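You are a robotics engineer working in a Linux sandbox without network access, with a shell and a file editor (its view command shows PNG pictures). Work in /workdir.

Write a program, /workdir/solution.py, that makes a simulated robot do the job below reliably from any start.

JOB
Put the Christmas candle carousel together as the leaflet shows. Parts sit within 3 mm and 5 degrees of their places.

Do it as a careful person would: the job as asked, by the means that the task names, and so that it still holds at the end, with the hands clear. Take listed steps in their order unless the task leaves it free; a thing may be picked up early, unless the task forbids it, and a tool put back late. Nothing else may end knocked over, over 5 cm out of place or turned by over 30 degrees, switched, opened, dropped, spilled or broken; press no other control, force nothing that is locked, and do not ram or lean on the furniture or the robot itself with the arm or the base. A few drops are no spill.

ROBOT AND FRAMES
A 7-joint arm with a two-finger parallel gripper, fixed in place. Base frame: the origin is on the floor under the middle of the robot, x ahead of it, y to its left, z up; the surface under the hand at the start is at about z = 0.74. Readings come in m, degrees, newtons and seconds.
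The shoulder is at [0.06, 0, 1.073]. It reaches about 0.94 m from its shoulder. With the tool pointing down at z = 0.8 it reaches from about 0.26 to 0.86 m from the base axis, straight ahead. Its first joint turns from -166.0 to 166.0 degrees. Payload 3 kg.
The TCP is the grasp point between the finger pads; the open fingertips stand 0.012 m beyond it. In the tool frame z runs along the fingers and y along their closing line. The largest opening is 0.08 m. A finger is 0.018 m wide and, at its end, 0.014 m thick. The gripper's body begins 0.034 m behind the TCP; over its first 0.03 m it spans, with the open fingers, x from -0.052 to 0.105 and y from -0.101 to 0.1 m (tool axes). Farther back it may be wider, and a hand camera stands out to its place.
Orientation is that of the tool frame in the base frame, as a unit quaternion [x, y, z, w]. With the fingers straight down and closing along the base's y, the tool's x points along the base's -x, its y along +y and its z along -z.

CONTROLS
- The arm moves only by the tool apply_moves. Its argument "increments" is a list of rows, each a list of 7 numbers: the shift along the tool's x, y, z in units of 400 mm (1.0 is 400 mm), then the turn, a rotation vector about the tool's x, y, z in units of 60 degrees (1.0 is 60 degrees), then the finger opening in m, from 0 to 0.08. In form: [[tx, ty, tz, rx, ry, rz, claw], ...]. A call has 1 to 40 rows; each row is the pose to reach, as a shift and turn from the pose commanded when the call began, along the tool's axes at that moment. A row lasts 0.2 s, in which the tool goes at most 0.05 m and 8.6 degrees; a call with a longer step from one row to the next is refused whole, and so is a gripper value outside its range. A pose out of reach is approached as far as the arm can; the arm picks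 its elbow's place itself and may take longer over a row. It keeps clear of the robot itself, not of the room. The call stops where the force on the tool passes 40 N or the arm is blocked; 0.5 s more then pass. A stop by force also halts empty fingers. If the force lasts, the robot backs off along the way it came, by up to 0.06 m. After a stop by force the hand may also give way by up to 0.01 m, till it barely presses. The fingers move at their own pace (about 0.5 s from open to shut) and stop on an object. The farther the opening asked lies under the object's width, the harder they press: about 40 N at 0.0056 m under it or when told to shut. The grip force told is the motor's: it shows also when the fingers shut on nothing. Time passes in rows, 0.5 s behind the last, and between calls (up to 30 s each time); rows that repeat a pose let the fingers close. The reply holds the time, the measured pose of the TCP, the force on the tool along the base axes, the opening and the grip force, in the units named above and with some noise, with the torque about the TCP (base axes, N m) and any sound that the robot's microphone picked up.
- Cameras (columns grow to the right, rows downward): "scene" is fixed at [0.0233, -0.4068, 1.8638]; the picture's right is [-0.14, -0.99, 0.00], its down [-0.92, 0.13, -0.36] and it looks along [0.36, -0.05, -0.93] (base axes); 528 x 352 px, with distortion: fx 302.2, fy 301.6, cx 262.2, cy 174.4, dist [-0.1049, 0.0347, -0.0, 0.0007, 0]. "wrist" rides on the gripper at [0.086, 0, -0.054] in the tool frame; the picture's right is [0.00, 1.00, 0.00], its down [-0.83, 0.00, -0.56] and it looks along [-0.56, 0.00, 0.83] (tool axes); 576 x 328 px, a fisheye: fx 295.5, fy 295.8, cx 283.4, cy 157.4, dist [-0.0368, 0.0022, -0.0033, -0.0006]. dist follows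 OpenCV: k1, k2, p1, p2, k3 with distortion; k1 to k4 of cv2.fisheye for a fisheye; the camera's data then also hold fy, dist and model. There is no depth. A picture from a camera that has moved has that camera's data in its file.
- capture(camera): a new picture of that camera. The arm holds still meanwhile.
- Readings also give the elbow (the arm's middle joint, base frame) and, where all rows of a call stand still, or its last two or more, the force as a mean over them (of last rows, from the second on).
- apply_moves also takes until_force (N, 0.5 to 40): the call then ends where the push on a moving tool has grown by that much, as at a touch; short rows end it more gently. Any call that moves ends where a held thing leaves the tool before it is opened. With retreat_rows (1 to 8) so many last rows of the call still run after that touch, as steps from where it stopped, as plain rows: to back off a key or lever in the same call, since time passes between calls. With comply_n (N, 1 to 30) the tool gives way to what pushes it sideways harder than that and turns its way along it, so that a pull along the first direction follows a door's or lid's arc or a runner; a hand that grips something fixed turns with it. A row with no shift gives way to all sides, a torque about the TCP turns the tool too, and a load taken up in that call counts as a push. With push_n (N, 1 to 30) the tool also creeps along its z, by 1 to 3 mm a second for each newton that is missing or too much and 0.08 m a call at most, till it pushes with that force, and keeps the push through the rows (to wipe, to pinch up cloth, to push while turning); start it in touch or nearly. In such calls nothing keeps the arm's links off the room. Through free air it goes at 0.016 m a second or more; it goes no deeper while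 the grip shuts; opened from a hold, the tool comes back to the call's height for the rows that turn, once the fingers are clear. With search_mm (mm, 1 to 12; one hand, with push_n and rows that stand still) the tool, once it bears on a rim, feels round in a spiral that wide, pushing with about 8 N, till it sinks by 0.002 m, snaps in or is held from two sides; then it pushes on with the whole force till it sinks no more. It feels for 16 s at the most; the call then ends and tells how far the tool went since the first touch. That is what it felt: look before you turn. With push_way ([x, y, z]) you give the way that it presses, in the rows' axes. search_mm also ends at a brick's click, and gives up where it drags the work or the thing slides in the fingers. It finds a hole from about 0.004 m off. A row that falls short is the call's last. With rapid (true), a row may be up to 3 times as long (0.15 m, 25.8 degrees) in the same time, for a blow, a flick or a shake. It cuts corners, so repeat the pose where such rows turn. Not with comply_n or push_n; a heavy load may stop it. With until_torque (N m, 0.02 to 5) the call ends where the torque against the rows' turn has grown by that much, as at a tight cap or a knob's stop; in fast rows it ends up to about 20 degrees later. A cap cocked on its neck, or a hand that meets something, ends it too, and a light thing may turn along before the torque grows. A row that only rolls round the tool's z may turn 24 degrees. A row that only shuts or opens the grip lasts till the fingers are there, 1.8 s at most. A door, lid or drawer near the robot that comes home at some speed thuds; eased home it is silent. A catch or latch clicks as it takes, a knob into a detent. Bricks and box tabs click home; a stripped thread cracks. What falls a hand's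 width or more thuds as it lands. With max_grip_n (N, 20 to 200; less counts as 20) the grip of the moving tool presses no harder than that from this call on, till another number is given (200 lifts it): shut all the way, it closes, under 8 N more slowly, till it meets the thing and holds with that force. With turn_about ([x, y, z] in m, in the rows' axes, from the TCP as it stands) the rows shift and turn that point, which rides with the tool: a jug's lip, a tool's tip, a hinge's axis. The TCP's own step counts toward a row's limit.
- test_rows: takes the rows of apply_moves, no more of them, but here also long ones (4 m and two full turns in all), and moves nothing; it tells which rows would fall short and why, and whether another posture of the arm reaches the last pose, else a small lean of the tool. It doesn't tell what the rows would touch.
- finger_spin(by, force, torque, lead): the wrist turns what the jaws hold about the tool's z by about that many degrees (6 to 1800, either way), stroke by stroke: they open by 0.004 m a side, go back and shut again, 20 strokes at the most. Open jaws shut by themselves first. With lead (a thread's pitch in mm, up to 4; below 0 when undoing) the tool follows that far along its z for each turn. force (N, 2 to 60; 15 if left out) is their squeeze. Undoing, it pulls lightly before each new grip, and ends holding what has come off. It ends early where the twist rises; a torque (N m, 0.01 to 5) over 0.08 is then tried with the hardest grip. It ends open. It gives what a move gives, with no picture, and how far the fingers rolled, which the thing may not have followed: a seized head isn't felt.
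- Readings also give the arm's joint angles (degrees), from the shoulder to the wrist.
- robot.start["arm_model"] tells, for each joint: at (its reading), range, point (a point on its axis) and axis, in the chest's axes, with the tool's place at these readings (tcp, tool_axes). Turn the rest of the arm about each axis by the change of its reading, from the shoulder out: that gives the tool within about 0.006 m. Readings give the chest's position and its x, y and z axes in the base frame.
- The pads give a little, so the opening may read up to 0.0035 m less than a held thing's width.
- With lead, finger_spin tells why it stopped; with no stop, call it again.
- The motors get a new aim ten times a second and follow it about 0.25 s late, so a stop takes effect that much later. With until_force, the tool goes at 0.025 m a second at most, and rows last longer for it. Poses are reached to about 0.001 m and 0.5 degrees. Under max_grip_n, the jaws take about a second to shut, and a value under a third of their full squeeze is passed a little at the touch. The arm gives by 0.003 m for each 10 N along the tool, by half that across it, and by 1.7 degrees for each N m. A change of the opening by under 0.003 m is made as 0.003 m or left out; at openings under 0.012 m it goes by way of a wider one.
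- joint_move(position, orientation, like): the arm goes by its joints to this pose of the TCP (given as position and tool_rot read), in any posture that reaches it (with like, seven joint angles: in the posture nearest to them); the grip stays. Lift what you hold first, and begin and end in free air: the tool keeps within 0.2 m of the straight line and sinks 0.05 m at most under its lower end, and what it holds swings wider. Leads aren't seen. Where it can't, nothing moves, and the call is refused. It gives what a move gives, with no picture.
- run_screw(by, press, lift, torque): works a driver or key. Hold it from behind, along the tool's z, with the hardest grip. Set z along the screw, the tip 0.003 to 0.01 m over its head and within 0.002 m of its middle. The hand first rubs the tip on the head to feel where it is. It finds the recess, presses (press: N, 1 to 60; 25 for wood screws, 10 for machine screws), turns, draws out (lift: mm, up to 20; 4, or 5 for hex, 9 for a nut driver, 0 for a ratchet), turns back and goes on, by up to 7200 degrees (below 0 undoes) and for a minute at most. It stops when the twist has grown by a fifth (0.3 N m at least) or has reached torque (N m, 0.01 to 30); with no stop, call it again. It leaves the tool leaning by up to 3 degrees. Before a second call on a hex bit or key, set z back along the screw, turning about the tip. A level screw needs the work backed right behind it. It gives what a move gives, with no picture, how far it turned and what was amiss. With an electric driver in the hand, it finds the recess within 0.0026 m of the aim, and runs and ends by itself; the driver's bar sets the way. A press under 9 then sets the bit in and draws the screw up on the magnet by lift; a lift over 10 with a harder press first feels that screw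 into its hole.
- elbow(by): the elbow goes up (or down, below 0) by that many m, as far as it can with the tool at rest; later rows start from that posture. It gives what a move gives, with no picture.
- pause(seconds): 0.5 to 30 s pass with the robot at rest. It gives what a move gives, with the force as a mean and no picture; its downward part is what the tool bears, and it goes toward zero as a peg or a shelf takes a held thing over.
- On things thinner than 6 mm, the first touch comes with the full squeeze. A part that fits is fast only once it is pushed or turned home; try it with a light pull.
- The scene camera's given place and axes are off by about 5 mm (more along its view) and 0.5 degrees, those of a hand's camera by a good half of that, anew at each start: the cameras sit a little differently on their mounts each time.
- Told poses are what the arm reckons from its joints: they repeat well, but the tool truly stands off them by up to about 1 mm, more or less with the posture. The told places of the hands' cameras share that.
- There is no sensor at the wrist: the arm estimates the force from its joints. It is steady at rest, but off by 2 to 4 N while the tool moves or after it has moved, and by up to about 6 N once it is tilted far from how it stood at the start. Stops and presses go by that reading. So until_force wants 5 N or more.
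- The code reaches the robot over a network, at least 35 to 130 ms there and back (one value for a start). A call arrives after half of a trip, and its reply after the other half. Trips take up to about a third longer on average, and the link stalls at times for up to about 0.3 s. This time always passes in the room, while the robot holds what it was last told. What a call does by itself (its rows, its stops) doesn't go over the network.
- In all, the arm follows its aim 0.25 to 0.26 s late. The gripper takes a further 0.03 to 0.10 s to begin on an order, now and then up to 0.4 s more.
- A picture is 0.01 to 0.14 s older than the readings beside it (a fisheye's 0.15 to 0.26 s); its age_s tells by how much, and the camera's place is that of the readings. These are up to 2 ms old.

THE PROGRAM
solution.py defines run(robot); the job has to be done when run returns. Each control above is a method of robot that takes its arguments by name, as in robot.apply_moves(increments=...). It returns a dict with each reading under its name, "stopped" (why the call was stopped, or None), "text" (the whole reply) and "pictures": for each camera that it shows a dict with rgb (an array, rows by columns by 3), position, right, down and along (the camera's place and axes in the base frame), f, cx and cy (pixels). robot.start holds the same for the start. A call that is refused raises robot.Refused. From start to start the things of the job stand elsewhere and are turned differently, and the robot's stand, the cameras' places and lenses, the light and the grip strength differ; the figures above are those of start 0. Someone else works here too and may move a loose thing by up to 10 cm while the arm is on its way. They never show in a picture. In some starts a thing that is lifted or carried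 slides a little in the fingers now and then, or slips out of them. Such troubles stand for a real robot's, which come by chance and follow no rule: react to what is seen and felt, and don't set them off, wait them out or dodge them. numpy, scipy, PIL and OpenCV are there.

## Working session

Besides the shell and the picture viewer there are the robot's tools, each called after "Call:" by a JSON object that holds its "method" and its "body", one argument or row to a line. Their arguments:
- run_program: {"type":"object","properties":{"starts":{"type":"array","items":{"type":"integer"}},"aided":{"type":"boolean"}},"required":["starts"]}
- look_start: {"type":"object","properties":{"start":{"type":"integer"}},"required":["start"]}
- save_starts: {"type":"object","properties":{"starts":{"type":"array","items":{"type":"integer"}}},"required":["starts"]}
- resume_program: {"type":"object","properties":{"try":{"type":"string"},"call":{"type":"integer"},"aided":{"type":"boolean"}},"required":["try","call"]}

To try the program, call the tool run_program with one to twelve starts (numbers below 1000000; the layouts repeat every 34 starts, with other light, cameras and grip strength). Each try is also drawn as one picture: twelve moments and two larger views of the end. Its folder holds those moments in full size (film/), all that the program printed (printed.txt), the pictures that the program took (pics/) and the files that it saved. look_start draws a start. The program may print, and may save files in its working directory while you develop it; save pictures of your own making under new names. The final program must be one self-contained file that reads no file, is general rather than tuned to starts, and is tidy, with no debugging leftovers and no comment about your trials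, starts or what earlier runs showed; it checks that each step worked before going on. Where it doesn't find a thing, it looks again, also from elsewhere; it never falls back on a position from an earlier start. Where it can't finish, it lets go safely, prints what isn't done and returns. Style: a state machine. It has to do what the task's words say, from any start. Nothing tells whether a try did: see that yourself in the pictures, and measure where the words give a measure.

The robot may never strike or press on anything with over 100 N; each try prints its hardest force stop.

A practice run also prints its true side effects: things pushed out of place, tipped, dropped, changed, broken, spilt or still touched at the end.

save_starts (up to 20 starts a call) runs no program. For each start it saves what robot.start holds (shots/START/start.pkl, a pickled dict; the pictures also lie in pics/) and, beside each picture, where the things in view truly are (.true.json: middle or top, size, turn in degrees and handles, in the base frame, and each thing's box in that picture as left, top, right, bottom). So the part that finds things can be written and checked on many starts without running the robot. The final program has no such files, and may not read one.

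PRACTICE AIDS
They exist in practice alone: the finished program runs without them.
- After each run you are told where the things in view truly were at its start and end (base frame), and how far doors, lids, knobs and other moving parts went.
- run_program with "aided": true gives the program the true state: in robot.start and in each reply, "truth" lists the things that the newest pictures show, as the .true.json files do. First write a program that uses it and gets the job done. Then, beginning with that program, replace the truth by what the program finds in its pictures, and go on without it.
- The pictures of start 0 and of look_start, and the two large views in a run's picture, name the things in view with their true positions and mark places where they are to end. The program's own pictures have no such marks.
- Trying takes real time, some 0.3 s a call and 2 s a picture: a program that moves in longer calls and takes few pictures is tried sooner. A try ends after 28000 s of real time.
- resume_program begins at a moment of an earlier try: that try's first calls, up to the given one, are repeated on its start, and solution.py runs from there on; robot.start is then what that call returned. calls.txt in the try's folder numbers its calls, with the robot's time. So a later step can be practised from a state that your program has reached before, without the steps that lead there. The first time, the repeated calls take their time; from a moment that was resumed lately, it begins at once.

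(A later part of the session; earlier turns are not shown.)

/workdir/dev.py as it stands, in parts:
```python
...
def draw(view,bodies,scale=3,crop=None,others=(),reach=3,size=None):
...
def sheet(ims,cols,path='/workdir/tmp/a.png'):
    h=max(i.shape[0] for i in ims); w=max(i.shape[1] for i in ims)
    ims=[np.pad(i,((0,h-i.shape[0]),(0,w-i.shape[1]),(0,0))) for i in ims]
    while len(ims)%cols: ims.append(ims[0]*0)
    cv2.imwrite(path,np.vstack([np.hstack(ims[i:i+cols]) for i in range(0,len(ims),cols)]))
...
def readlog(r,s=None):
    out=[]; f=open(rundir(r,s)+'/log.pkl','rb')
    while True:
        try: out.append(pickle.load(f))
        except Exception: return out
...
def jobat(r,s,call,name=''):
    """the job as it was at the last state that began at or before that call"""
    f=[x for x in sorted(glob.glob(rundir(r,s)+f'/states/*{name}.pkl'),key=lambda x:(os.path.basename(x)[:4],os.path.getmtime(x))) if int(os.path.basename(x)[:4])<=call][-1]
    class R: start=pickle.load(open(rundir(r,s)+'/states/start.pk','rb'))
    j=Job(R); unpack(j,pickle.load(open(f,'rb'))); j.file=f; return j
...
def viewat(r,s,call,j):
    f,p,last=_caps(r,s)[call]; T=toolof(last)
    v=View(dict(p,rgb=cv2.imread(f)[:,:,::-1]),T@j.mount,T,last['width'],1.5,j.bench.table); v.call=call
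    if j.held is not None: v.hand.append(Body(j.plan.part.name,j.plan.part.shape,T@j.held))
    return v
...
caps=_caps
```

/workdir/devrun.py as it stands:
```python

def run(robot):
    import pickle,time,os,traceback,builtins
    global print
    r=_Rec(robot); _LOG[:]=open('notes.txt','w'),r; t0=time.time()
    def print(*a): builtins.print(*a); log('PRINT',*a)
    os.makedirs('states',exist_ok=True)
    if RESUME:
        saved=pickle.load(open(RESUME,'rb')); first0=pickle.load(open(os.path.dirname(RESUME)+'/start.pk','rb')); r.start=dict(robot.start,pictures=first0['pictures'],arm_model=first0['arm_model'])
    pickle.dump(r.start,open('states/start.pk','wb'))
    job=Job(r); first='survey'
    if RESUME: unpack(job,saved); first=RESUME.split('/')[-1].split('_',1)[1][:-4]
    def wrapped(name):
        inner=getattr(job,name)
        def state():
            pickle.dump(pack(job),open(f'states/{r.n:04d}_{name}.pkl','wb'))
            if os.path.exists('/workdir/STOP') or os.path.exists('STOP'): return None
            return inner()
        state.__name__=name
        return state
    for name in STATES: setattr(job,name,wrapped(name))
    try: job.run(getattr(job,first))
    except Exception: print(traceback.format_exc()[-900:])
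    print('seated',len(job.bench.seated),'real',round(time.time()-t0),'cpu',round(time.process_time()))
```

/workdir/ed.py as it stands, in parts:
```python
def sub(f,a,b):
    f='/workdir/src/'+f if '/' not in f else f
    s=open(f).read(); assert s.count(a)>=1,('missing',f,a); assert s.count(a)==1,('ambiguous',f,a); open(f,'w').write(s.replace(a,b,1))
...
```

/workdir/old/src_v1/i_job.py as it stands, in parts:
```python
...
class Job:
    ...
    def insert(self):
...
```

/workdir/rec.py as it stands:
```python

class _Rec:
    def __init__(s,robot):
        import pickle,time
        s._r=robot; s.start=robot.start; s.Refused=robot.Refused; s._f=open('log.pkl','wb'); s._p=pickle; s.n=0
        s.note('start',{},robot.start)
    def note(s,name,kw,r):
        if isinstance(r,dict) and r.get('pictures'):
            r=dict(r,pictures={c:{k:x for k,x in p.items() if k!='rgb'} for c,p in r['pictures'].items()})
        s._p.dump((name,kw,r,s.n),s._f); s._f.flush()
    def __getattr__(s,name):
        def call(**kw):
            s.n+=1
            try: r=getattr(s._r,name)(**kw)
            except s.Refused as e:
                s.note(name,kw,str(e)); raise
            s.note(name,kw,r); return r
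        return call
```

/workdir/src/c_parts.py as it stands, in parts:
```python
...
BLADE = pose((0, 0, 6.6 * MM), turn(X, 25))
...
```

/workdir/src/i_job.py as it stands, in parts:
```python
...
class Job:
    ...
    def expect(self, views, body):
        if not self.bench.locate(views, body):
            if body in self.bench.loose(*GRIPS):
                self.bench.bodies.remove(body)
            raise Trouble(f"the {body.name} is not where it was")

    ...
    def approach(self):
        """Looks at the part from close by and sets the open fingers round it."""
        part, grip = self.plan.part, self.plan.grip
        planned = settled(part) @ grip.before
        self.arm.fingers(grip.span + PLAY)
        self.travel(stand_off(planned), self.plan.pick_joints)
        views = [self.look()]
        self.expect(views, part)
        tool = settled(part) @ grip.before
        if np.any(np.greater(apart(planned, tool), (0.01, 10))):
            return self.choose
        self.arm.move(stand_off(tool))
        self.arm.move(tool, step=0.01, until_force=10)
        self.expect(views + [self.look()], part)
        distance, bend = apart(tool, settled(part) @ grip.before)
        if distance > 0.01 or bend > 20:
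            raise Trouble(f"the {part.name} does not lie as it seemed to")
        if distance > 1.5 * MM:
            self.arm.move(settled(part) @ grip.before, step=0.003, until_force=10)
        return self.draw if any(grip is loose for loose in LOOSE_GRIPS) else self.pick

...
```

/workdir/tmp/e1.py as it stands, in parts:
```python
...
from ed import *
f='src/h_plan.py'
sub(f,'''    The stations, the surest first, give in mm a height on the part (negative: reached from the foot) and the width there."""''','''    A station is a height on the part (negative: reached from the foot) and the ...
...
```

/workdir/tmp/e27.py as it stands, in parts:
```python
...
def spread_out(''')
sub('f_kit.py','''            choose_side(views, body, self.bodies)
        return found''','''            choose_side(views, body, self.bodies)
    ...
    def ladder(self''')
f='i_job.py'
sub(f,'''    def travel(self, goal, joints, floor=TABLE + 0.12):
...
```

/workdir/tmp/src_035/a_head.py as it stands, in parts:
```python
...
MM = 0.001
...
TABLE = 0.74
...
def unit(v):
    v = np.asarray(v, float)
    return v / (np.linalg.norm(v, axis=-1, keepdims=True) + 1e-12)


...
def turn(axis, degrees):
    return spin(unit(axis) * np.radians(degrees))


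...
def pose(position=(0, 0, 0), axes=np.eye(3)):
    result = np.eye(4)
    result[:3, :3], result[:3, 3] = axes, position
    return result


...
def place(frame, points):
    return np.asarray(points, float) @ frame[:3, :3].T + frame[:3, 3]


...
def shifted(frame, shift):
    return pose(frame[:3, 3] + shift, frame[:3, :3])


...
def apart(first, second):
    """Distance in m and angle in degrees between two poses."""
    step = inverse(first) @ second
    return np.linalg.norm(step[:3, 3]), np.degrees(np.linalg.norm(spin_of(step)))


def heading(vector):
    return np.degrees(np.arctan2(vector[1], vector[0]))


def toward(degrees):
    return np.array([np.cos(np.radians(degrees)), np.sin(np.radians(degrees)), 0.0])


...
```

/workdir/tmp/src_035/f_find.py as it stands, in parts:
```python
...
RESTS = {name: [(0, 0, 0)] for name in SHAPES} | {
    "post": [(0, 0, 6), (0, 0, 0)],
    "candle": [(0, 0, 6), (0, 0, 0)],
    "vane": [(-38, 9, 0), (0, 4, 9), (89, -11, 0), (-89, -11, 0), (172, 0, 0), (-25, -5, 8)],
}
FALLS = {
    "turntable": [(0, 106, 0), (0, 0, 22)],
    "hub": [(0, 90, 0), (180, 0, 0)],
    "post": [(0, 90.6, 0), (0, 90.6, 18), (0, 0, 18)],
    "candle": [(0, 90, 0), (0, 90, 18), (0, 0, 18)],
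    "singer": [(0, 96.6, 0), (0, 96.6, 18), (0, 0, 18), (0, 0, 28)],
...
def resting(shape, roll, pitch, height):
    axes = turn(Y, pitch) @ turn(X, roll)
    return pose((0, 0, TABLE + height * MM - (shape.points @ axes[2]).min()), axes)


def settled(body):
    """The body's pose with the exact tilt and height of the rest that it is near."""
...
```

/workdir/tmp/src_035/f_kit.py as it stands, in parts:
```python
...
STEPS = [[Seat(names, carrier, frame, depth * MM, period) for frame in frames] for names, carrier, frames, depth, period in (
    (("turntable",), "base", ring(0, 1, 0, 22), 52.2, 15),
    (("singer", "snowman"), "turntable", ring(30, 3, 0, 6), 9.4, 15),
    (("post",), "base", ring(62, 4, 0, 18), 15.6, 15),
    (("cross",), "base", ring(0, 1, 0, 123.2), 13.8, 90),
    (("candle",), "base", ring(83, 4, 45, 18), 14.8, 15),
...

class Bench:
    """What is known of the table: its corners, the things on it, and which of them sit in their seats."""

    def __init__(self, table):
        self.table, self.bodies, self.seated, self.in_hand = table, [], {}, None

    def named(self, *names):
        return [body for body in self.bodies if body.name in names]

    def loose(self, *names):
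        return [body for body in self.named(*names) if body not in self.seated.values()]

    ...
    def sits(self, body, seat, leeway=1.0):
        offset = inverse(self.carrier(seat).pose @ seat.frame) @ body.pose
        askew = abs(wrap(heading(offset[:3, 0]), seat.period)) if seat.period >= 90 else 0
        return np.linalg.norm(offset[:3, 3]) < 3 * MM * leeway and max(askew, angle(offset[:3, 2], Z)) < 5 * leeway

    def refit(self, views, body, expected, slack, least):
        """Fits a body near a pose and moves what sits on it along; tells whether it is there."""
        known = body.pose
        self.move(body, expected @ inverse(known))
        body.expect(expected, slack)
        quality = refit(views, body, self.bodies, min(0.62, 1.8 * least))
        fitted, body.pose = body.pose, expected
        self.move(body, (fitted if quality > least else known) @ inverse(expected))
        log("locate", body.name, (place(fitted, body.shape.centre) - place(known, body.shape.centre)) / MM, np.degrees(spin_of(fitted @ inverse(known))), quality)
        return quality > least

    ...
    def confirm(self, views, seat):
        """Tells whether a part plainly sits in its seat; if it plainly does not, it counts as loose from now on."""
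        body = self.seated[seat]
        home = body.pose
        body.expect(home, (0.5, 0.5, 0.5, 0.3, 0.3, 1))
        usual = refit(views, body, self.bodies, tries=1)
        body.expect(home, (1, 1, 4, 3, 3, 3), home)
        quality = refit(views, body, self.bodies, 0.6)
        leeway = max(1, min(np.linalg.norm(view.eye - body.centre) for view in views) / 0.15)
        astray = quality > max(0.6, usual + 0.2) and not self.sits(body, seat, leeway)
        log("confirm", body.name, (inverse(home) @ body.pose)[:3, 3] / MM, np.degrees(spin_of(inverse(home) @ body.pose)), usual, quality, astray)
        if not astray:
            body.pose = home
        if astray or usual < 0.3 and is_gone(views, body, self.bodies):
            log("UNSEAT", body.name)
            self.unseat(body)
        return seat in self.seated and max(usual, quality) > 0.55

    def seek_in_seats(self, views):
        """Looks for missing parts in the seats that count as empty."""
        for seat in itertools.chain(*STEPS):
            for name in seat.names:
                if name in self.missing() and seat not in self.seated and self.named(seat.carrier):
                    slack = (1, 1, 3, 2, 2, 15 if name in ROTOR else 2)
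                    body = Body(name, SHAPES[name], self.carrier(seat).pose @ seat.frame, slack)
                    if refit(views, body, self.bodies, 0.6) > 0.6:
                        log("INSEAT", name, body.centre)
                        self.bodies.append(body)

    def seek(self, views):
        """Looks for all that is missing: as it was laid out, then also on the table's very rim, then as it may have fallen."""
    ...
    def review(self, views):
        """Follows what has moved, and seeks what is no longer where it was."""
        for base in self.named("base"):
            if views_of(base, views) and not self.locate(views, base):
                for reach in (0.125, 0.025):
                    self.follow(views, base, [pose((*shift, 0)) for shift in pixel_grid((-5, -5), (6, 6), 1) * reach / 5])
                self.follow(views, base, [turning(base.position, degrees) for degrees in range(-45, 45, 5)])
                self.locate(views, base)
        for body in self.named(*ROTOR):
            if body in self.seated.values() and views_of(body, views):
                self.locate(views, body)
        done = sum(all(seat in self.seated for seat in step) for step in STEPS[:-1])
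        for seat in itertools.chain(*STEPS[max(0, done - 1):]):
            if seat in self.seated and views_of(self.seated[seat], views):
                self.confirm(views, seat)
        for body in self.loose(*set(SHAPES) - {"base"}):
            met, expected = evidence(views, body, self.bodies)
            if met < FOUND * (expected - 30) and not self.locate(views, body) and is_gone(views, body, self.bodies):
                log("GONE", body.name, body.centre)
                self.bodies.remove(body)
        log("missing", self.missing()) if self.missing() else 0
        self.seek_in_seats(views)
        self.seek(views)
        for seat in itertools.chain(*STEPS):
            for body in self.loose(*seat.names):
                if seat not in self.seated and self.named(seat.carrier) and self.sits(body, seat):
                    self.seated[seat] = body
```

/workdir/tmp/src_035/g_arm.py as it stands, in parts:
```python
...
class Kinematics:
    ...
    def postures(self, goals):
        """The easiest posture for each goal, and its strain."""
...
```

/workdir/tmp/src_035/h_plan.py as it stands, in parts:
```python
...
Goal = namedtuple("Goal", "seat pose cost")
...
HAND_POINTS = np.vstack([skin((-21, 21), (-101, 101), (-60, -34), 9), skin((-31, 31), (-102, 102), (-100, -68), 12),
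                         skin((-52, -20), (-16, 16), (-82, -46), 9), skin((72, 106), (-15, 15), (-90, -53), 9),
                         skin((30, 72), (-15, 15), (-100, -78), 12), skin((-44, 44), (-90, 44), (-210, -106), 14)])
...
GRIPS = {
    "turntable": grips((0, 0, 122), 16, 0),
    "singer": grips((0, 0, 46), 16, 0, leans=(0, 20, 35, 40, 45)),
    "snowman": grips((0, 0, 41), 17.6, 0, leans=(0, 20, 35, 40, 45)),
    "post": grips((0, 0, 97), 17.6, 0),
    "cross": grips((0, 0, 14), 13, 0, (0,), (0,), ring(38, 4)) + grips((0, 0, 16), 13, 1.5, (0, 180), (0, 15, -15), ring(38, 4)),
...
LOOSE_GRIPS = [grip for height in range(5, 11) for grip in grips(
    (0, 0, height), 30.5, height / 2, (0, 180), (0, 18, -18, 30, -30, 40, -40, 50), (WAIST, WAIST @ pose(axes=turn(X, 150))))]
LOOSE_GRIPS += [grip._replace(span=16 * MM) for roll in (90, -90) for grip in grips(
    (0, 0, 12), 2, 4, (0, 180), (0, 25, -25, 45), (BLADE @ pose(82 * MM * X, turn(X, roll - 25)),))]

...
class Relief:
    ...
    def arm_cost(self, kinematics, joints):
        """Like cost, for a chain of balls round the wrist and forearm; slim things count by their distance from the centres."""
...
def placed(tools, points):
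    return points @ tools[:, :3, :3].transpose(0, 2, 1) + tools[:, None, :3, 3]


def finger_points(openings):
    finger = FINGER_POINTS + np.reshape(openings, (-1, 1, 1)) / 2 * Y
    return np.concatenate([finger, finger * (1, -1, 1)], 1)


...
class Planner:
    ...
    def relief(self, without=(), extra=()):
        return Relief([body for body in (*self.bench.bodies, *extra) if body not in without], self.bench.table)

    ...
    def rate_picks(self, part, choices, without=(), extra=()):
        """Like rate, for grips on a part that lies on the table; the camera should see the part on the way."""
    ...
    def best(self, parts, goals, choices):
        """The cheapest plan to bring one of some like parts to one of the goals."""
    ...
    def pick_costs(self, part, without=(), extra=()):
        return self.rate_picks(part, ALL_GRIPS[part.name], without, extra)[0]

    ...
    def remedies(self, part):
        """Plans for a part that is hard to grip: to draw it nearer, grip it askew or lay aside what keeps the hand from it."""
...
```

```bash
cd /workdir; grep -h -B1 VERIFY runs/039_start19*/notes.txt | grep -v "^--" | cut -c1-110; grep -n "PLAN\|SEATED" runs/039_start195/notes.txt | tail -12 | cut -c1-170; grep -B8 -A3 "hub is not where" runs/039_start197/notes.txt | cut -c1-150
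```

```text
533 hold [0.12 0.05 0.24] [-0.14 0.24 0.09] [0.60 0.63 0.68 0.70 0.00] foot [0.18 0.12 0.14] 10.90
533 VERIFY [0.77 0.05 0.20] [0.15 0.37 -0.13]
563 hold [0.003 -0.045 0.721] [0.23 -0.34 0.13] [0.55 0.62 0.65 0.68 0.00] foot [-0.079 -0.052 0.847] 11.20
563 VERIFY [-0.20 -1.02 -0.59] [-0.24 -0.06 -0.30]
595 hold [0.17 0.04 0.40] [0.78 -0.34 0.00] [0.70 0.74 0.74 0.75 0.00] foot [0.10 -0.12 0.53] 11.20
595 VERIFY [0.94 -0.64 -0.59] [-0.97 -0.07 -0.24]
625 hold [-0.00 0.00 0.00] [-0.00 -0.00 0.00] [0.39 0.39 0.40 0.40 0.00] foot [-0.00 0.00 0.00] 11.20
625 VERIFY [-0.11 1.01 -0.09] [0.18 0.27 0.01]
687 hold [-0.01 -0.00 0.27] [-0.74 -1.13 -0.18] [0.46 0.55 0.56 0.55 0.00] foot [-0.27 0.10 0.70] 11.20
687 VERIFY [0.73 1.02 -0.58] [1.12 -1.09 0.31]
528 hold [-0.13 0.09 0.27] [-0.11 0.52 -0.40] [0.67 0.80 0.84 0.00 0.00] foot [-0.01 -0.04 0.07] 11.60
528 VERIFY [0.91 -0.16 -1.38] [0.00 0.69 0.38]
581 hold [0.02 0.05 0.00] [-0.38 0.37 -0.07] [0.65 0.70 0.70 0.71 0.00] foot [0.10 0.11 -0.13] 11.60
581 VERIFY [-0.38 -0.97 -1.09] [0.41 0.45 0.20]
613 hold [0.00 0.00 0.00] [0.00 0.00 0.00] [0.70 0.70 0.70 0.70 0.00] foot [0.00 -0.00 0.00] 11.50
613 VERIFY [0.27 -0.27 -2.46] [0.21 0.21 -0.02]
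653 hold [0.00 0.00 -0.00] [0.00 0.00 0.00] [0.59 0.57 0.58 0.57 0.00] foot [0.00 0.00 -0.00] 11.60
653 VERIFY [0.15 0.09 -1.13] [0.09 0.51 0.14]
714 hold [-0.00 0.00 0.00] [-0.00 0.00 0.00] [0.82 0.80 0.00 0.00 0.00] foot [-0.00 0.00 0.00] 11.60
714 VERIFY [0.56 0.28 -1.48] [-0.02 0.01 0.12]
774 hold [-0.13 -0.08 0.15] [-0.14 1.29 0.09] [0.34 0.71 0.71 0.73 0.00] foot [0.07 -0.02 -0.40] 11.50
774 VERIFY [0.05 -0.40 0.13] [0.08 1.16 -0.18]
248:506 PLAN vane [0.480 0.577 0.764] 0.03 seat [22.00 0.00 13.80] lean -0.00 roll 0.00 [54 43 0 89 1 52 9] [31 40 0 72 -0 68 -4]
267:537 SEATED vane pokes 0 -52.19
268:537 PLAN vane [0.404 0.653 0.764] 0.04 seat [22.00 0.00 13.80] lean -0.00 roll 0.00 [62 48 1 81 1 55 18] [34 29 0 89 -0 64 -121]
290:567 SEATED vane pokes 0 -52.19
291:567 PLAN vane [0.174 0.630 0.747] 1.74 seat [22.00 0.00 15.80] lean 9.99 roll 14.43 [94 41 -7 96 -18 58 39] [31 33 2 84 8 59 -65]
309:599 SEATED vane pokes 0 -52.19
310:599 PLAN vane [0.458 0.302 0.748] 2.53 seat [22.00 0.00 13.80] lean -9.99 roll 19.32 [59 18 -16 139 -46 35 -4] [42 28 -19 94 20 58 101]
328:629 SEATED vane pokes 0 -52.19
329:629 PLAN vane [0.552 0.644 0.748] 6.90 TABLE [13.83 -6.22 19.93] lean -62.51 roll 0.00 [57 59 -4 71 -7 26 -152] [62 35 -6 105 -22 72 -19]
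350:661 PLAN vane [0.394 0.407 0.745] 2.15 seat [22.00 0.00 13.80] lean -0.00 roll 19.32 [36 23 8 145 -7 -10 -128] [29 36 -0 77 -0 66 53]
368:691 SEATED vane pokes 0 -52.19
369:691 PLAN vane [0.404 0.816 0.747] 14.10 TABLE [63.00 -4.31 12.12] lean -23.18 roll 0.00 [75 70 -13 59 -18 18 -135] [87 58 -23 85 -16 6 -129]
453 hold [0.00 0.00 0.00] [0.00 -0.00 -0.00] [0.66 0.60 0.61 0.64 0.00] foot [0.00 0.00 0.00] 13.60
455 lower 6 [-0.26 0.18 6.90] [0.70 1.00 0.50] False
456 lower 7 [-0.06 0.28 0.20] [0.300 -0.300 0.800] True
460 locate base [0.64 0.66 -0.60] [-0.03 0.01 -0.18] 0.75
460 confirm candle [-0.06 -1.05 1.67] [0.01 -1.16 0.00] 0.77 0.78 False
460 SEATED candle pokes 0 -57.40
460 PLAN hub [0.523 0.474 0.752] 0.04 seat [0.00 0.00 17.00] lean -0.00 roll 0.00 [46 39 0 101 -0 40 -50] [43 -2 0 137 0 45 1]
466 locate hub [0.00 -0.00 -0.00] [0.00 -0.00 -0.00] 0.00
466 PRINT approach: the hub is not where it was
476 locate base [-0.757 -0.524 0.924] [0.02 -0.03 0.19] 0.76
476 confirm candle [0.51 -0.26 -2.66] [0.62 -0.65 0.00] 0.68 0.72 False
476 missing {'hub': 1}
```

```bash
cd /workdir && sed -n 369,385p runs/039_start195/notes.txt | cut -c1-170; grep -n "UNSEAT\|ROTOR\|INSEAT\|GONE\|missing" runs/039_start195/notes.txt | tail; cat > tmp/z12.py <<'E'
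import sys; sys.path.insert(0,'/workdir')
from dev import *
for it in readlog(39,195):
    if 692<=it[3]<=712 and isinstance(it[2],dict) and 'position' in it[2] and it[0]!='pause': r=it[2]; print(it[3],it[0],r['position'],r['width'],r['contact_force'],r['stopped'],np.round(r['joint angles']))
j=jobat(39,195,702); ims=[]
for c in sorted(caps(39,195)):
    if 692<=c<=716: v=viewat(39,195,c,j); ims.append(draw(v,[j.plan.part],1.4))
sheet(ims,2)
E
python3 tmp/z12.py
```

```text
691 PLAN vane [0.404 0.816 0.747] 14.10 TABLE [63.00 -4.31 12.12] lean -23.18 roll 0.00 [75 70 -13 59 -18 18 -135] [87 58 -23 85 -16 6 -129]
698 locate vane [-0.05 1.71 -0.22] [4.17 0.83 -0.12] 0.82
702 locate vane [0.05 -0.10 -0.48] [-0.05 0.19 -0.12] 0.72
713 locate base [0.98 0.63 0.12] [0.02 0.04 0.29] 0.61
713 locate base [1.56 0.12 -1.60] [-0.01 0.01 0.43] 0.62
713 locate turntable [0.10 0.01 0.08] [0.01 -0.01 -0.02] 0.50
713 locate turntable [-0.00 0.00 -0.00] [-0.00 0.00 0.02] 0.50
713 locate hub [-1.07 0.02 -0.45] [-0.12 -0.02 -60.83] 0.69
713 locate hub [-0.03 0.02 -0.00] [0.002 -0.001 0.792] 0.70
713 locate hub [-0.01 -0.00 -0.01] [0.05 0.11 58.85] 0.70
713 locate hub [0.02 0.00 0.02] [0.004 0.004 1.149] 0.70
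713 confirm hub [0.09 -0.85 -0.03] [-2.84 1.94 0.03] 0.69 0.76 False
713 confirm vane [-0.291 -0.111 0.780] [7.46 1.00 1.16] 0.45 0.61 False
713 confirm vane [1.07 0.36 0.55] [0.99 3.59 -2.81] 0.79 0.80 False
713 confirm vane [-0.38 -0.04 -1.02] [0.45 -0.86 -0.44] 0.79 0.79 False
713 missing {'vane': 1}
713 found [(array([0.39845051, 0.81480479, 0.7522909 ]), array([ -88.,  -10., -126.]))]
10:58 missing {'vane': 1}
340:661 ROTOR turntable 3.18
348:661 missing {'vane': 1}
384:713 missing {'vane': 1}
411:762 missing {'vane': 1}
463:811 missing {'vane': 1}
515:860 missing {'vane': 1}
692 apply_moves [0.6973, 0.3502, 0.9896] 0.0403 [2.1, 1.4, 2.6] None [31. 37. -2. 76.  0. 68. 53.]
693 apply_moves [0.697, 0.3499, 1.029] 0.0403 [0.6, 1.8, 1.0] None [31. 36. -2. 73.  0. 72. 53.]
694 joint_move [0.6083, 0.5904, 1.0352] 0.0403 [-0.3, 0.5, 3.1] None [ 51.  42.  -3.  68. -10.  54. -45.]
695 joint_move [0.3949, 0.8003, 1.0561] 0.0403 [1.1, 1.2, -0.5] None [  73.   47.   -7.   63.  -18.   35. -144.]
696 apply_moves [0.3945, 0.8002, 0.8173] 0.0403 [3.3, 0.9, 2.2] None [  74.   70.  -12.   59.  -21.   18. -133.]
699 apply_moves [0.3943, 0.8019, 0.8162] 0.0403 [2.5, -0.2, 3.2] None [  74.   70.  -11.   58.  -21.   19. -134.]
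700 apply_moves [0.3944, 0.802, 0.7572] 0.0403 [1.4, 0.4, 2.0] None [  73.   80.  -11.   48.  -21.   19. -132.]
703 apply_moves [0.3941, 0.8027, 0.7566] 0.0308 [2.7, -0.6, 1.0] stopped in row 2: the held thing left the tool; the commanded pose is now the measured one [  73.   81.  -11.   47.  -21.   19. -132.]
704 apply_moves [0.3451, 0.7511, 0.7574] 0.0308 [1.7, -0.4, 1.4] None [  84.   66.  -21.   78.  -26.    5. -119.]
705 apply_moves [0.3452, 0.751, 0.757] 0.0406 [1.8, -1.0, 1.1] None [  84.   66.  -21.   78.  -26.    5. -119.]
706 apply_moves [0.3447, 0.7507, 0.8163] 0.0406 [3.6, 0.5, 0.9] None [  83.   57.  -19.   84.  -28.    7. -121.]
707 apply_moves [0.3447, 0.7504, 1.0566] 0.0406 [4.1, -1.1, 1.8] None [  80.   33.  -12.   87.  -22.   27. -136.]
708 joint_move [0.3962, 0.5568, 1.0945] 0.0406 [2.0, -0.2, 1.7] None [ 59.  11.  -1. 104.  -0.  54.   0.]
711 joint_move [0.2235, 0.6305, 1.0969] 0.0406 [-1.1, 0.8, 1.0] None [ 76.  10.  -1. 105.   0.  52.   0.]
```

View /workdir/tmp/a.png

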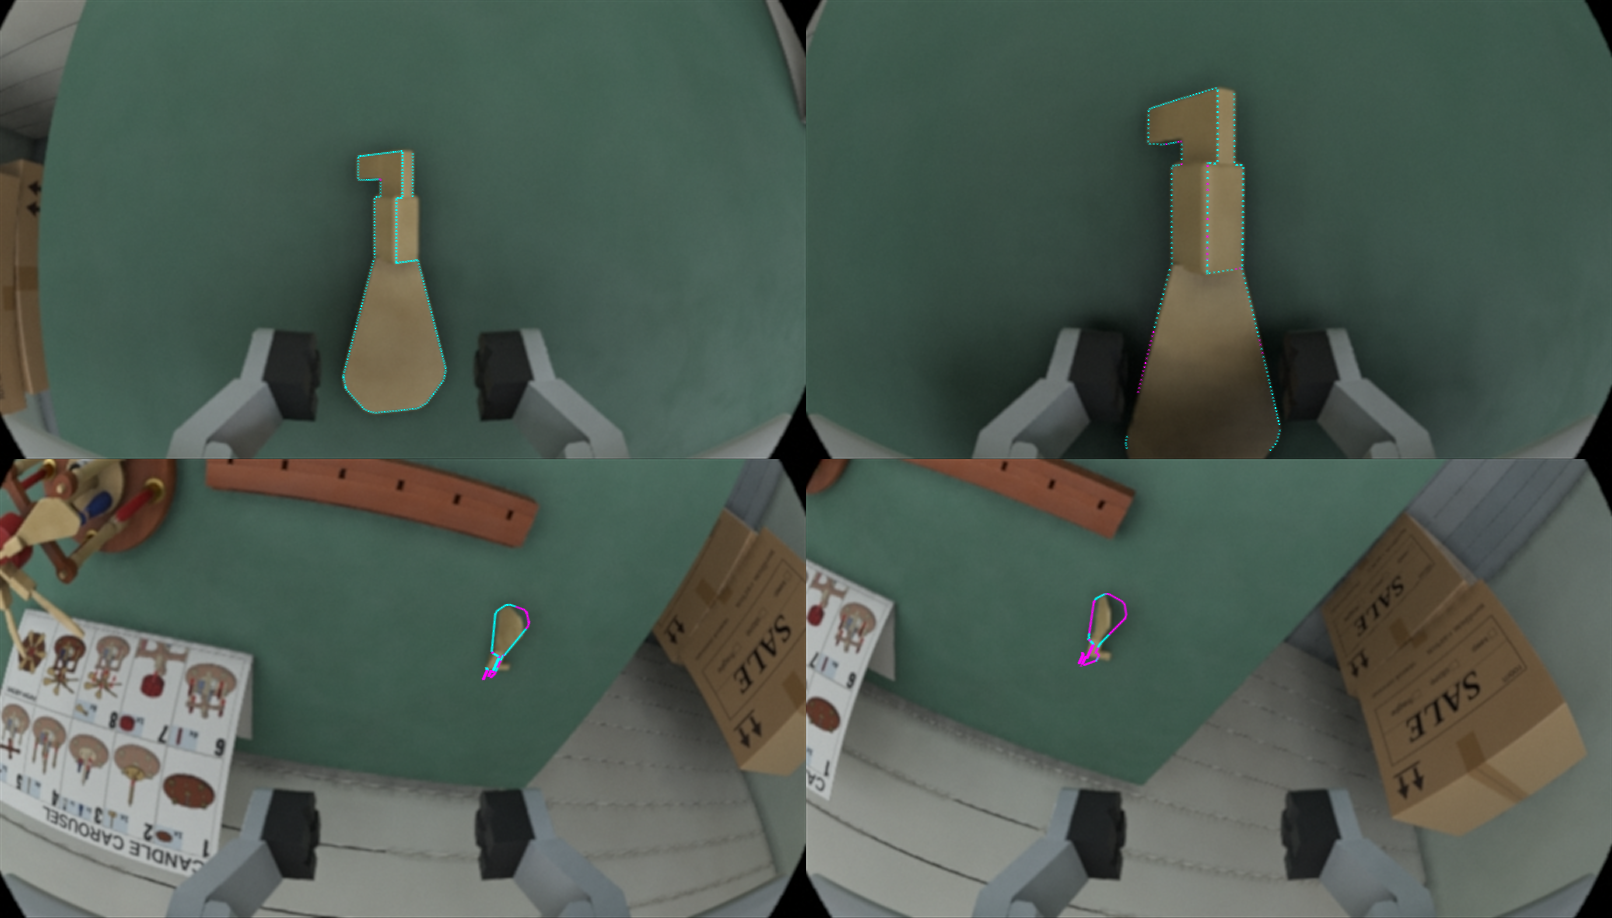

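```bash
cd /workdir && python3 - <<'E'
from ed import *
sub('h_plan.py','''    (0, 0, 12), 2, 4, (0, 180), (0, 25, -25, 45), (BLADE @ pose(82 * MM * X, turn(X, roll - 25)),))]''',
'''    (0, 0, 12), 1.5, 4, (0, 180), (0, 25, -25, 38, -38, 50), (BLADE @ pose(82 * MM * X, turn(X, roll - 25)),))]''')
E
cat > tmp/z13.py <<'E'
import sys; sys.path.insert(0,'/workdir')
from dev import *
j=jobat(39,195,713,'choose'); v=j.bench.loose('vane')[0]; print(j.file,v.centre, Rotation.from_matrix(settled(v)[:3,:3]).as_euler('xyz',True))
G=[g for g in LOOSE_GRIPS if g.width<0.01]
c,q=j.planner.rate_picks(v,G); rel=j.planner.relief([v])
for g,cc in zip(G,c):
    T=settled(v)@g.before
    if T[2,2]<0:
        lo,st=j.arm.kinematics.postures([T])
        print(round(cc,1),T[:3,3].round(3),T[:3,2].round(2),T[2,1].round(2),'finger',((placed(T[None],finger_points(0.026))[...,2].min()-TABLE)/MM).round(1),'hand',((place(T,HAND_POINTS)[:,2].min()-TABLE)/MM).round(1),st.round(1),rel.arm_cost(j.arm.kinematics,lo))
E
python3 tmp/z13.py
```

```text
/workdir/runs/039_start195/states/0713_choose.pkl [0.3985 0.8148 0.7523] [ -89.      -11.     -126.1417]
inf [0.385 0.786 0.771] [-0.1  -0.16 -0.98] 0.02 finger 17.1 hand 58.7 [inf] [0.]
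inf [0.385 0.786 0.771] [-0.33 -0.48 -0.81] 0.02 finger 15.6 hand 11.3 [inf] [0.]
inf [0.385 0.786 0.771] [ 0.16  0.19 -0.97] 0.02 finger 16.7 hand 57.2 [inf] [0.]
inf [0.385 0.786 0.771] [-0.43 -0.62 -0.66] 0.02 finger 15.9 hand -14.5 [inf] [0.]
5.3 [0.385 0.786 0.771] [ 0.28  0.36 -0.89] 0.02 finger 15.8 hand 48.1 [0.1] [0.]
inf [0.385 0.786 0.771] [-0.51 -0.71 -0.48] 0.02 finger 16.9 hand -36.2 [inf] [0.]
inf [0.385 0.786 0.771] [-0.1  -0.16 -0.98] -0.02 finger 17.1 hand 58.7 [inf] [0.]
inf [0.385 0.786 0.771] [ 0.16  0.19 -0.97] -0.02 finger 16.7 hand 56.5 [inf] [0.]
inf [0.385 0.786 0.771] [-0.33 -0.48 -0.81] -0.02 finger 15.6 hand 37.4 [inf] [0.]
5.5 [0.385 0.786 0.771] [ 0.28  0.36 -0.89] -0.02 finger 15.8 hand 29.9 [0.1] [0.]
inf [0.385 0.786 0.771] [-0.43 -0.62 -0.66] -0.02 finger 15.9 hand 21.7 [inf] [0.]
inf [0.385 0.786 0.771] [ 0.38  0.5  -0.78] -0.02 finger 15.6 hand 5.3 [0.5] [0.]
```

```bash
cd /workdir && python3 - <<'E'
from ed import *
sub('h_plan.py','(0, 0, height), 30.5, height / 2,','(0, 0, height), 33, height / 2,')
sub('f_kit.py','''        self.seek(views)
        for seat in itertools.chain(*STEPS):
            for body in self.loose(*seat.names):
                if seat not in self.seated and self.named(seat.carrier) and self.sits(body, seat):
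                    self.seated[seat] = body
''','''        self.seek(views)
        for body in self.loose(*GRIPS):
            self.enter(body)
''')
sub('f_kit.py','''    def refit(self, views, body, expected, slack, least):''','''    def enter(self, body, leeway=1.0):
        """Counts a loose part as seated if it sits in an empty seat, and tells so."""
        for seat in itertools.chain(*STEPS):
            if body.name in seat.names and seat not in self.seated and self.named(seat.carrier) and self.sits(body, seat, leeway):
                self.seated[seat] = body
                return True
        return False

    def refit(self, views, body, expected, slack, least):''')
sub('f_kit.py','''        leeway = max(1, min(np.linalg.norm(view.eye - body.centre) for view in views) / 0.15)
        astray = quality > max(0.6, usual + 0.2) and not self.sits(body, seat, leeway)''','''        astray = quality > max(0.6, usual + 0.2) and not self.sits(body, seat, remoteness(views, body))''')
sub('f_kit.py','''class Bench:''','''def remoteness(views, body):
    """How many times less exactly the views show a body than a close look does."""
    return max(1, min(np.linalg.norm(view.eye - body.centre) for view in views) / 0.15)


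class Bench:''')
sub('f_kit.py','''                        self.bodies.append(body)
''','''                        self.bodies.append(body)
                        self.enter(body, remoteness(views, body) if name == "vane" else 1)
''')
sub('i_job.py','''        self.expect(views, part)
        tool = settled(part) @ grip.before
        if np.any(np.greater(apart(planned, tool), (0.01, 10))):''','''        self.expect(views, part)
        tool = settled(part) @ grip.before
        if np.any(np.greater(apart(planned, tool), (0.01, 10))) or part.name == "vane" and self.bench.enter(part, 1.5):''')
E
grep -n "def settled" -A16 src/f_find.py; cat build.py; python3 build.py runs/039_start195/states/0713_choose.pkl
```

```text
30:def settled(body):
31-    """The body's pose with the exact tilt and height of the rest that it is near."""
32-    frame = body.pose
33-    if body.name not in PERIODS and abs(frame[2, 2]) < 0.9:
34-        frame = frame @ pose(axes=turn(Z, heading(-frame[2, :2])))
35-    for rest in RESTS[body.name] + FALLS.get(body.name, []):
36-        exact = resting(body.shape, *rest)
37-        if angle(frame[2, :3], exact[2, :3]) < 5:
38-            frame = turned_about(frame, body.centre, swing(frame[:3, :3] @ exact[2, :3], Z))
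39-            rise = place(exact, body.shape.centre)[2] - body.centre[2]
40-            if abs(rise) < 2.8 * MM:
41-                return shifted(frame, rise * Z)
42-    return frame
43-
44-
45-def choose_side(views, vane, others):
46-    """A vane's sides look alike. Lying flat it stands on its tab if there is room; on its edge it shows the tab."""
"""python3 build.py [final | resume-state-file]"""
import sys,glob,re
src=''.join(open(f).read() for f in sorted(glob.glob('/workdir/src/[a-y]_*.py')))
arg=sys.argv[1] if len(sys.argv)>1 else None
if arg=='final':
    src=''.join(l for l in src.splitlines(True) if not re.match(r'\s*log\(',l) and '#dev' not in l)
else:
    states=re.findall(r'    def (\w+)\(self\)',src[src.index('    # ---- states'):])
    src+=open('/workdir/rec.py').read()+open('/workdir/devtail.py').read()+f'RESUME={("/workdir/"+arg) if arg else None!r}\nSTATES={states!r}\n'+open('/workdir/devrun.py').read()
open('/workdir/solution.py','w').write(src); compile(src,'s','exec'); print(len(src.splitlines()),'lines')
2208 lines
```

Call:
{"method": "resume_program", "body": {
  "try": "039_start195",
  "call": 713,
  "aided": true
}}

```text
start 195: the program ran to its end; ended at 1431 s after 57 calls; force stops 0; side effects: none; picture: runs/040_start195/film.png
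truly, at the start (base frame, m): carousel base middle [0.713, 0.403, 0.777], turned 39.0 degrees; carousel turntable middle [0.635, 0.084, 0.814], turned -136.0 degrees; snowman figure middle [0.766, -0.046, 0.766], turned 138.0 degrees; carol singer figure middle [0.704, 0.023, 0.769], turned -91.0 degrees; carol singer figure middle [0.903, -0.017, 0.769], turned -78.0 degrees; carousel post middle [0.746, 0.194, 0.805], turned -42.0 degrees; small candle middle [0.709, 0.152, 0.782], turned -42.0 degrees; carousel post middle [0.784, 0.161, 0.805], turned -42.0 degrees; small candle middle [0.746, 0.119, 0.782], turned -42.0 degrees; carousel post middle [0.821, 0.127, 0.805], turned -42.0 degrees; small candle middle [0.783, 0.086, 0.782], turned -42.0 degrees; carousel post middle [0.858, 0.094, 0.805], turned -42.0 degrees; small candle middle [0.82, 0.052, 0.782], turned -42.0 degrees; carousel cross middle [0.303, 0.494, 0.745], turned 25.0 degrees; fan hub middle [0.557, 0.226, 0.751], turned 123.0 degrees; fan vane middle [0.404, 0.816, 0.747], turned -135.0 degrees
truly, at the end (base frame, m): carousel base middle [0.661, 0.364, 0.777], turned 35.0 degrees; carousel turntable middle [0.661, 0.364, 0.836], turned 171.0 degrees; snowman figure middle [0.633, 0.352, 0.794], turned 55.0 degrees; carol singer figure middle [0.685, 0.345, 0.797], turned 12.0 degrees; carousel post middle [0.65, 0.302, 0.817], turned -130.0 degrees; small candle middle [0.729, 0.411, 0.794], turned 163.0 degrees; carousel post middle [0.723, 0.353, 0.817], turned -20.0 degrees; small candle middle [0.593, 0.317, 0.794], turned 170.0 degrees; carousel post middle [0.673, 0.425, 0.817], turned 5.0 degrees; small candle middle [0.614, 0.431, 0.794], turned 85.0 degrees; carousel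 post middle [0.601, 0.375, 0.817], turned -55.0 degrees; small candle middle [0.708, 0.296, 0.794], turned 98.0 degrees; carousel cross middle [0.662, 0.363, 0.868], turned -55.0 degrees; fan hub middle [0.661, 0.363, 0.908], turned 96.0 degrees; fan vane middle [0.609, 0.325, 0.919], turned -144.0 degrees; fan vane middle [0.602, 0.391, 0.919], turned 156.0 degrees
seated 20 real 114 cpu 27
```

```bash
cd /workdir && python3 build.py runs/039_start195/states/0691_choose.pkl && cat > tmp/z14.py <<'E'
import sys; sys.path.insert(0,'/workdir')
from dev import *
j=jobat(39,195,713,'choose'); v=j.bench.loose('vane')[0]; sh=j.arm.kinematics.shoulder*(1,1,0); print(RESTS['vane'],FALLS['vane'], np.linalg.norm((v.centre-sh)[:2]))
j.bench.bodies=[b for b in j.bench.bodies if b is v or b.name=='base']
b=heading(v.centre-sh)
for R in (0.85,0.89):
  for rest in RESTS['vane']+FALLS['vane']:
    row=''
    for yaw in range(0,360,20):
        f=pose(axes=turn(Z,b+yaw))@resting(v.shape,*rest); v.pose=shifted(f,(sh+R*toward(b)-place(f,v.shape.centre))*(1,1,0))
        a=j.planner.pick_costs(v).min()
        d=j.planner.best([v],[Goal(None,shifted(settled(v),0.07*unit(v.pose[:3,0]*(1,1,0))),0.0)],LOOSE_GRIPS).cost if np.isinf(a) else 0
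        row+='g' if np.isfinite(a) else 'd' if np.isfinite(d) else '.'
    print(R,row,rest)
E
time python3 tmp/z14.py
```

```text
2208 linesTraceback (most recent call last):
  File "/workdir/tmp/z14.py", line 3, in <module>
    j=jobat(39,195,713,'choose'); v=j.bench.loose('vane')[0]; sh=j.arm.kinematics.shoulder*(1,1,0); print(RESTS['vane'],FALLS['vane'], np.linalg.norm((v.centre-sh)[:2]))
                                                                                                                        ~~~~~^^^^^^^^
KeyError: 'vane'

real	0m1.083s
user	0m0.926s
sys	0m0.167s
```

Call:
{"method": "resume_program", "body": {
  "try": "039_start195",
  "call": 691,
  "aided": true
}}

```text
start 195: the program ran to its end; ended at 1394 s after 59 calls; force stops 0; side effects: none; picture: runs/041_start195/film.png
truly, at the start (base frame, m): carousel base middle [0.713, 0.403, 0.777], turned 39.0 degrees; carousel turntable middle [0.635, 0.084, 0.814], turned -136.0 degrees; snowman figure middle [0.766, -0.046, 0.766], turned 138.0 degrees; carol singer figure middle [0.704, 0.023, 0.769], turned -91.0 degrees; carol singer figure middle [0.903, -0.017, 0.769], turned -78.0 degrees; carousel post middle [0.746, 0.194, 0.805], turned -42.0 degrees; small candle middle [0.709, 0.152, 0.782], turned -42.0 degrees; carousel post middle [0.784, 0.161, 0.805], turned -42.0 degrees; small candle middle [0.746, 0.119, 0.782], turned -42.0 degrees; carousel post middle [0.821, 0.127, 0.805], turned -42.0 degrees; small candle middle [0.783, 0.086, 0.782], turned -42.0 degrees; carousel post middle [0.858, 0.094, 0.805], turned -42.0 degrees; small candle middle [0.82, 0.052, 0.782], turned -42.0 degrees; carousel cross middle [0.303, 0.494, 0.745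], turned 25.0 degrees; fan hub middle [0.557, 0.226, 0.751], turned 123.0 degrees; fan vane middle [0.404, 0.816, 0.747], turned -135.0 degrees
truly, at the end (base frame, m): carousel base middle [0.661, 0.364, 0.777], turned 35.0 degrees; carousel turntable middle [0.661, 0.364, 0.836], turned 171.0 degrees; snowman figure middle [0.633, 0.353, 0.794], turned 55.0 degrees; carol singer figure middle [0.685, 0.345, 0.797], turned 12.0 degrees; carousel post middle [0.65, 0.302, 0.817], turned -130.0 degrees; small candle middle [0.729, 0.411, 0.794], turned 163.0 degrees; carousel post middle [0.723, 0.353, 0.817], turned -20.0 degrees; small candle middle [0.594, 0.317, 0.794], turned 170.0 degrees; carousel post middle [0.673, 0.425, 0.817], turned 5.0 degrees; small candle middle [0.615, 0.431, 0.794], turned 85.0 degrees; carousel post middle [0.601, 0.375, 0.817], turned -55.0 degrees; small candle middle [0.708, 0.296, 0.794], turned 98.0 degrees; carousel cross middle [0.662, 0.363, 0.868], turned -55.0 degrees; fan hub middle [0.662, 0.364, 0.908], turned 95.0 degrees; fan vane middle [0.608, 0.326, 0.919], turned -145.0 degrees; fan vane middle [0.603, 0.391, 0.919], turned 155.0 degrees
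seated 20 real 142 cpu 24
```

```bash
cd /workdir && grep "PLAN\|found" runs/04[01]_start195/notes.txt | cut -c1-170; sed -i "s/FALLS\['vane'\]/[]/g" tmp/z14.py && time OMP_NUM_THREADS=1 python3 tmp/z14.py
```

```text
runs/040_start195/notes.txt:0 PLAN vane [0.398 0.815 0.752] 14.08 TABLE [82.00 -12.00 6.60] lean -0.00 roll 0.00 [71 65 -5 61 -8 29 -158] [75 51 -7 87 -11 17 -153]
runs/040_start195/notes.txt:20 found [(array([0.34508911, 0.76593822, 0.74611155]), array([ -35.,    8., -130.]))]
runs/040_start195/notes.txt:20 PLAN vane [0.345 0.766 0.746] 2.60 seat [22.00 0.00 13.80] lean -0.00 roll 19.32 [61 65 8 58 12 41 -175] [29 25 1 96 -1 59 -184]
runs/041_start195/notes.txt:0 PLAN vane [0.404 0.816 0.747] 14.10 TABLE [63.00 -4.31 12.12] lean -23.18 roll 0.00 [75 70 -13 59 -18 18 -135] [87 58 -23 85 -16 6 -129]
runs/041_start195/notes.txt:22 found [(array([0.35593499, 0.76471359, 0.74633813]), array([ -34.,    8., -134.]))]
runs/041_start195/notes.txt:22 PLAN vane [0.356 0.765 0.746] 1.84 seat [22.00 0.00 13.80] lean -0.00 roll 19.32 [60 65 8 59 12 39 -172] [31 25 0 96 -0 59 -184]
[(-38, 9, 0), (0, 4, 9), (89, -11, 0), (-89, -11, 0), (172, 0, 0), (-25, -5, 8)] [] 0.8823013021849616
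0.85 ggggggggggdd.ggggg (-38, 9, 0)
0.85 gggg...ggggggggggg (0, 4, 9)
0.85 gg.g..ddddddd..ggg (89, -11, 0)
0.85 gg.g..ddddddd..ggg (-89, -11, 0)
0.85 gggggg.dgggd.ggggg (172, 0, 0)
0.85 gggggggggggddggggg (-25, -5, 8)
0.89 gggggg.dddd....... (-38, 9, 0)
0.89 gg...........ggggg (0, 4, 9)
0.89 gg.....ddddd....gg (89, -11, 0)
0.89 gg.....ddddd....gg (-89, -11, 0)
0.89 gg.g....ddd....ggg (172, 0, 0)
0.89 gggggg..dddd..gggg (-25, -5, 8)
real	1m1.876s
user	0m55.628s
sys	0m4.291s
```

```bash
cd /workdir && cat > tmp/z14.py <<'E'
import sys; sys.path.insert(0,'/workdir')
from dev import *
j=jobat(39,195,713,'choose'); v=j.bench.loose('vane')[0]; sh=j.arm.kinematics.shoulder*(1,1,0)
j.bench.bodies=[b for b in j.bench.bodies if b is v or b.name=='base']
b=heading(v.centre-sh)
for R in (0.83,0.85,0.87,0.89):
  for rest in RESTS['vane'][:1]+RESTS['vane'][3:4]:
    row=''
    for yaw in range(0,360,10):
        f=pose(axes=turn(Z,b+yaw))@resting(v.shape,*rest); v.pose=shifted(f,(sh+R*toward(b)-place(f,v.shape.centre))*(1,1,0))
        if np.isfinite(j.planner.pick_costs(v).min()): row+='g'; continue
        c=[p.cost for p in j.planner.remedies(v)]
        row+='d' if np.isfinite(c[0]) else 's' if np.isfinite(min(c)) else '.'
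    print(R,row,rest)
E
time OMP_NUM_THREADS=1 python3 tmp/z14.py; python3 - <<'E'
import glob,re,numpy as np
seen={}
for d in glob.glob('/workdir/runs/*/notes.txt'):
    s=int(re.search(r'start(\d+)',d).group(1))%34
    for l in open(d):
        m=re.search(r'PLAN vane \[(\S+) (\S+) (\S+)\]',l)
        if m:
            x,y,z=map(float,m.groups()); r=np.hypot(x-0.06,y)
            if r>0.8: seen.setdefault(s,set()).add((round(float(r),2),round(z,2)))
print(seen)
E
```

```text
0.83 ggggggggggggggggggggggdggggggggggggg (-38, 9, 0)
0.83 ggggsgggsssddggggggggggddsssssgggggg (-89, -11, 0)
0.85 ggggggggggggggggggggddddsggggggggggg (-38, 9, 0)
0.85 ggggsggss.ssddddddddddddd.ssssgggggg (-89, -11, 0)
0.87 gggggggggggggggggdddddsss....sssssgg (-38, 9, 0)
0.87 gggssgsss....ddddddddddd...ssssggggg (-89, -11, 0)
0.89 gggggggggggs..ddddddd............sss (-38, 9, 0)
0.89 gggsss........ddddddddd.......ssgggg (-89, -11, 0)
{25: {(0.81, 0.75), (0.88, 0.75), (0.9, 0.75), (0.82, 0.74), (0.89, 0.74), (0.82, 0.75), (0.89, 0.75)}, 28: {(0.82, 0.75)}, 1: {(0.8, 0.75), (0.82, 0.76)}, 27: {(0.81, 0.75)}, 8: {(0.85, 0.76)}, 4: {(0.81, 0.75), (0.86, 0.75)}, 7: {(0.81, 0.75), (0.87, 0.75), (0.86, 0.75), (0.82, 0.75)}, 0: {(0.84, 0.75)}, 5: {(0.81, 0.75), (0.8, 0.75)}, 33: {(0.8, 0.75), (0.84, 0.75)}, 17: {(0.85, 0.75), (0.83, 0.77)}, 19: {(0.85, 0.75)}, 22: {(0.83, 0.75)}, 20: {(0.82, 0.75), (0.85, 0.75)}, 29: {(0.85, 0.75)}, 30: {(0.83, 0.75)}}
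real	3m22.417s
user	3m15.891s
sys	0m1.559s
```

```bash
cd /workdir && python3 build.py final && cp solution.py tmp/solution_042.py && rm -rf tmp/src_042 && cp -r src tmp/src_042 && grep -nE "[^.]\blog\(|#dev|notes|SKIP" solution.py; awk 'length>130' solution.py; python3 -m pyflakes solution.py 2>&1 | head; sed -n '/def measure_hold/,/# ---- moving/p' solution.py
```

```text
2112 lines
356:# Mean and spread of log(red / green), log(green / blue) and log(brightness), the table cloth being zero.
python3.13: No module named pyflakes
    def measure_hold(self, view):
        """Finds how the part lies in the fingers now. One view tells little of depth, so a slide has to be plain."""
        load = view.hand[-1]
        expected, best, slid = view.tool @ self.gripped, load.pose, False
        upright = pose(view.tool[:3, 3], hand_axes(heading(view.tool[:3, 1]) - 90))
        usual = np.multiply(HOLD_SLACKS[load.name], (1, 1 if self.centred else 7, 1, 1, 1, 1))
        # A vane may tip round the closing line, and only its few short edges show that.
        slides, stress = (TIPPINGS + SLIDES, 8) if load.name == "vane" else (SLIDES, 0)
        quality = max(0.2, agreement([view], load, self.bench.bodies, stress))
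        for motion, slack, tries, doubt in [Slide(pose(), usual, 1, 0.02), *slides]:
            if quality + doubt < 0.9:
                load.expect(upright @ motion @ inverse(upright) @ expected, slack, upright)
                refit([view], load, self.bench.bodies, 0.75, tries)
                result = agreement([view], load, self.bench.bodies, stress) - doubt
                if result > quality:
                    best, quality, slid = load.pose, result, slack is not usual
        load.pose = best
        change = inverse(view.tool) @ best @ inverse(self.held)
        if not self.centred and quality > 0.7:
            # The fingers centre what they hold, so a sideways offset is the camera's.
            centring, self.centred = pose(-change[1, 3] * Y), True
            self.mount, change = centring @ self.mount, centring @ change
        self.held = change @ self.held
        if slid:
            self.gripped = self.held
        self.plan.part.pose = load.pose = view.tool @ self.held

    # ---- moving
```

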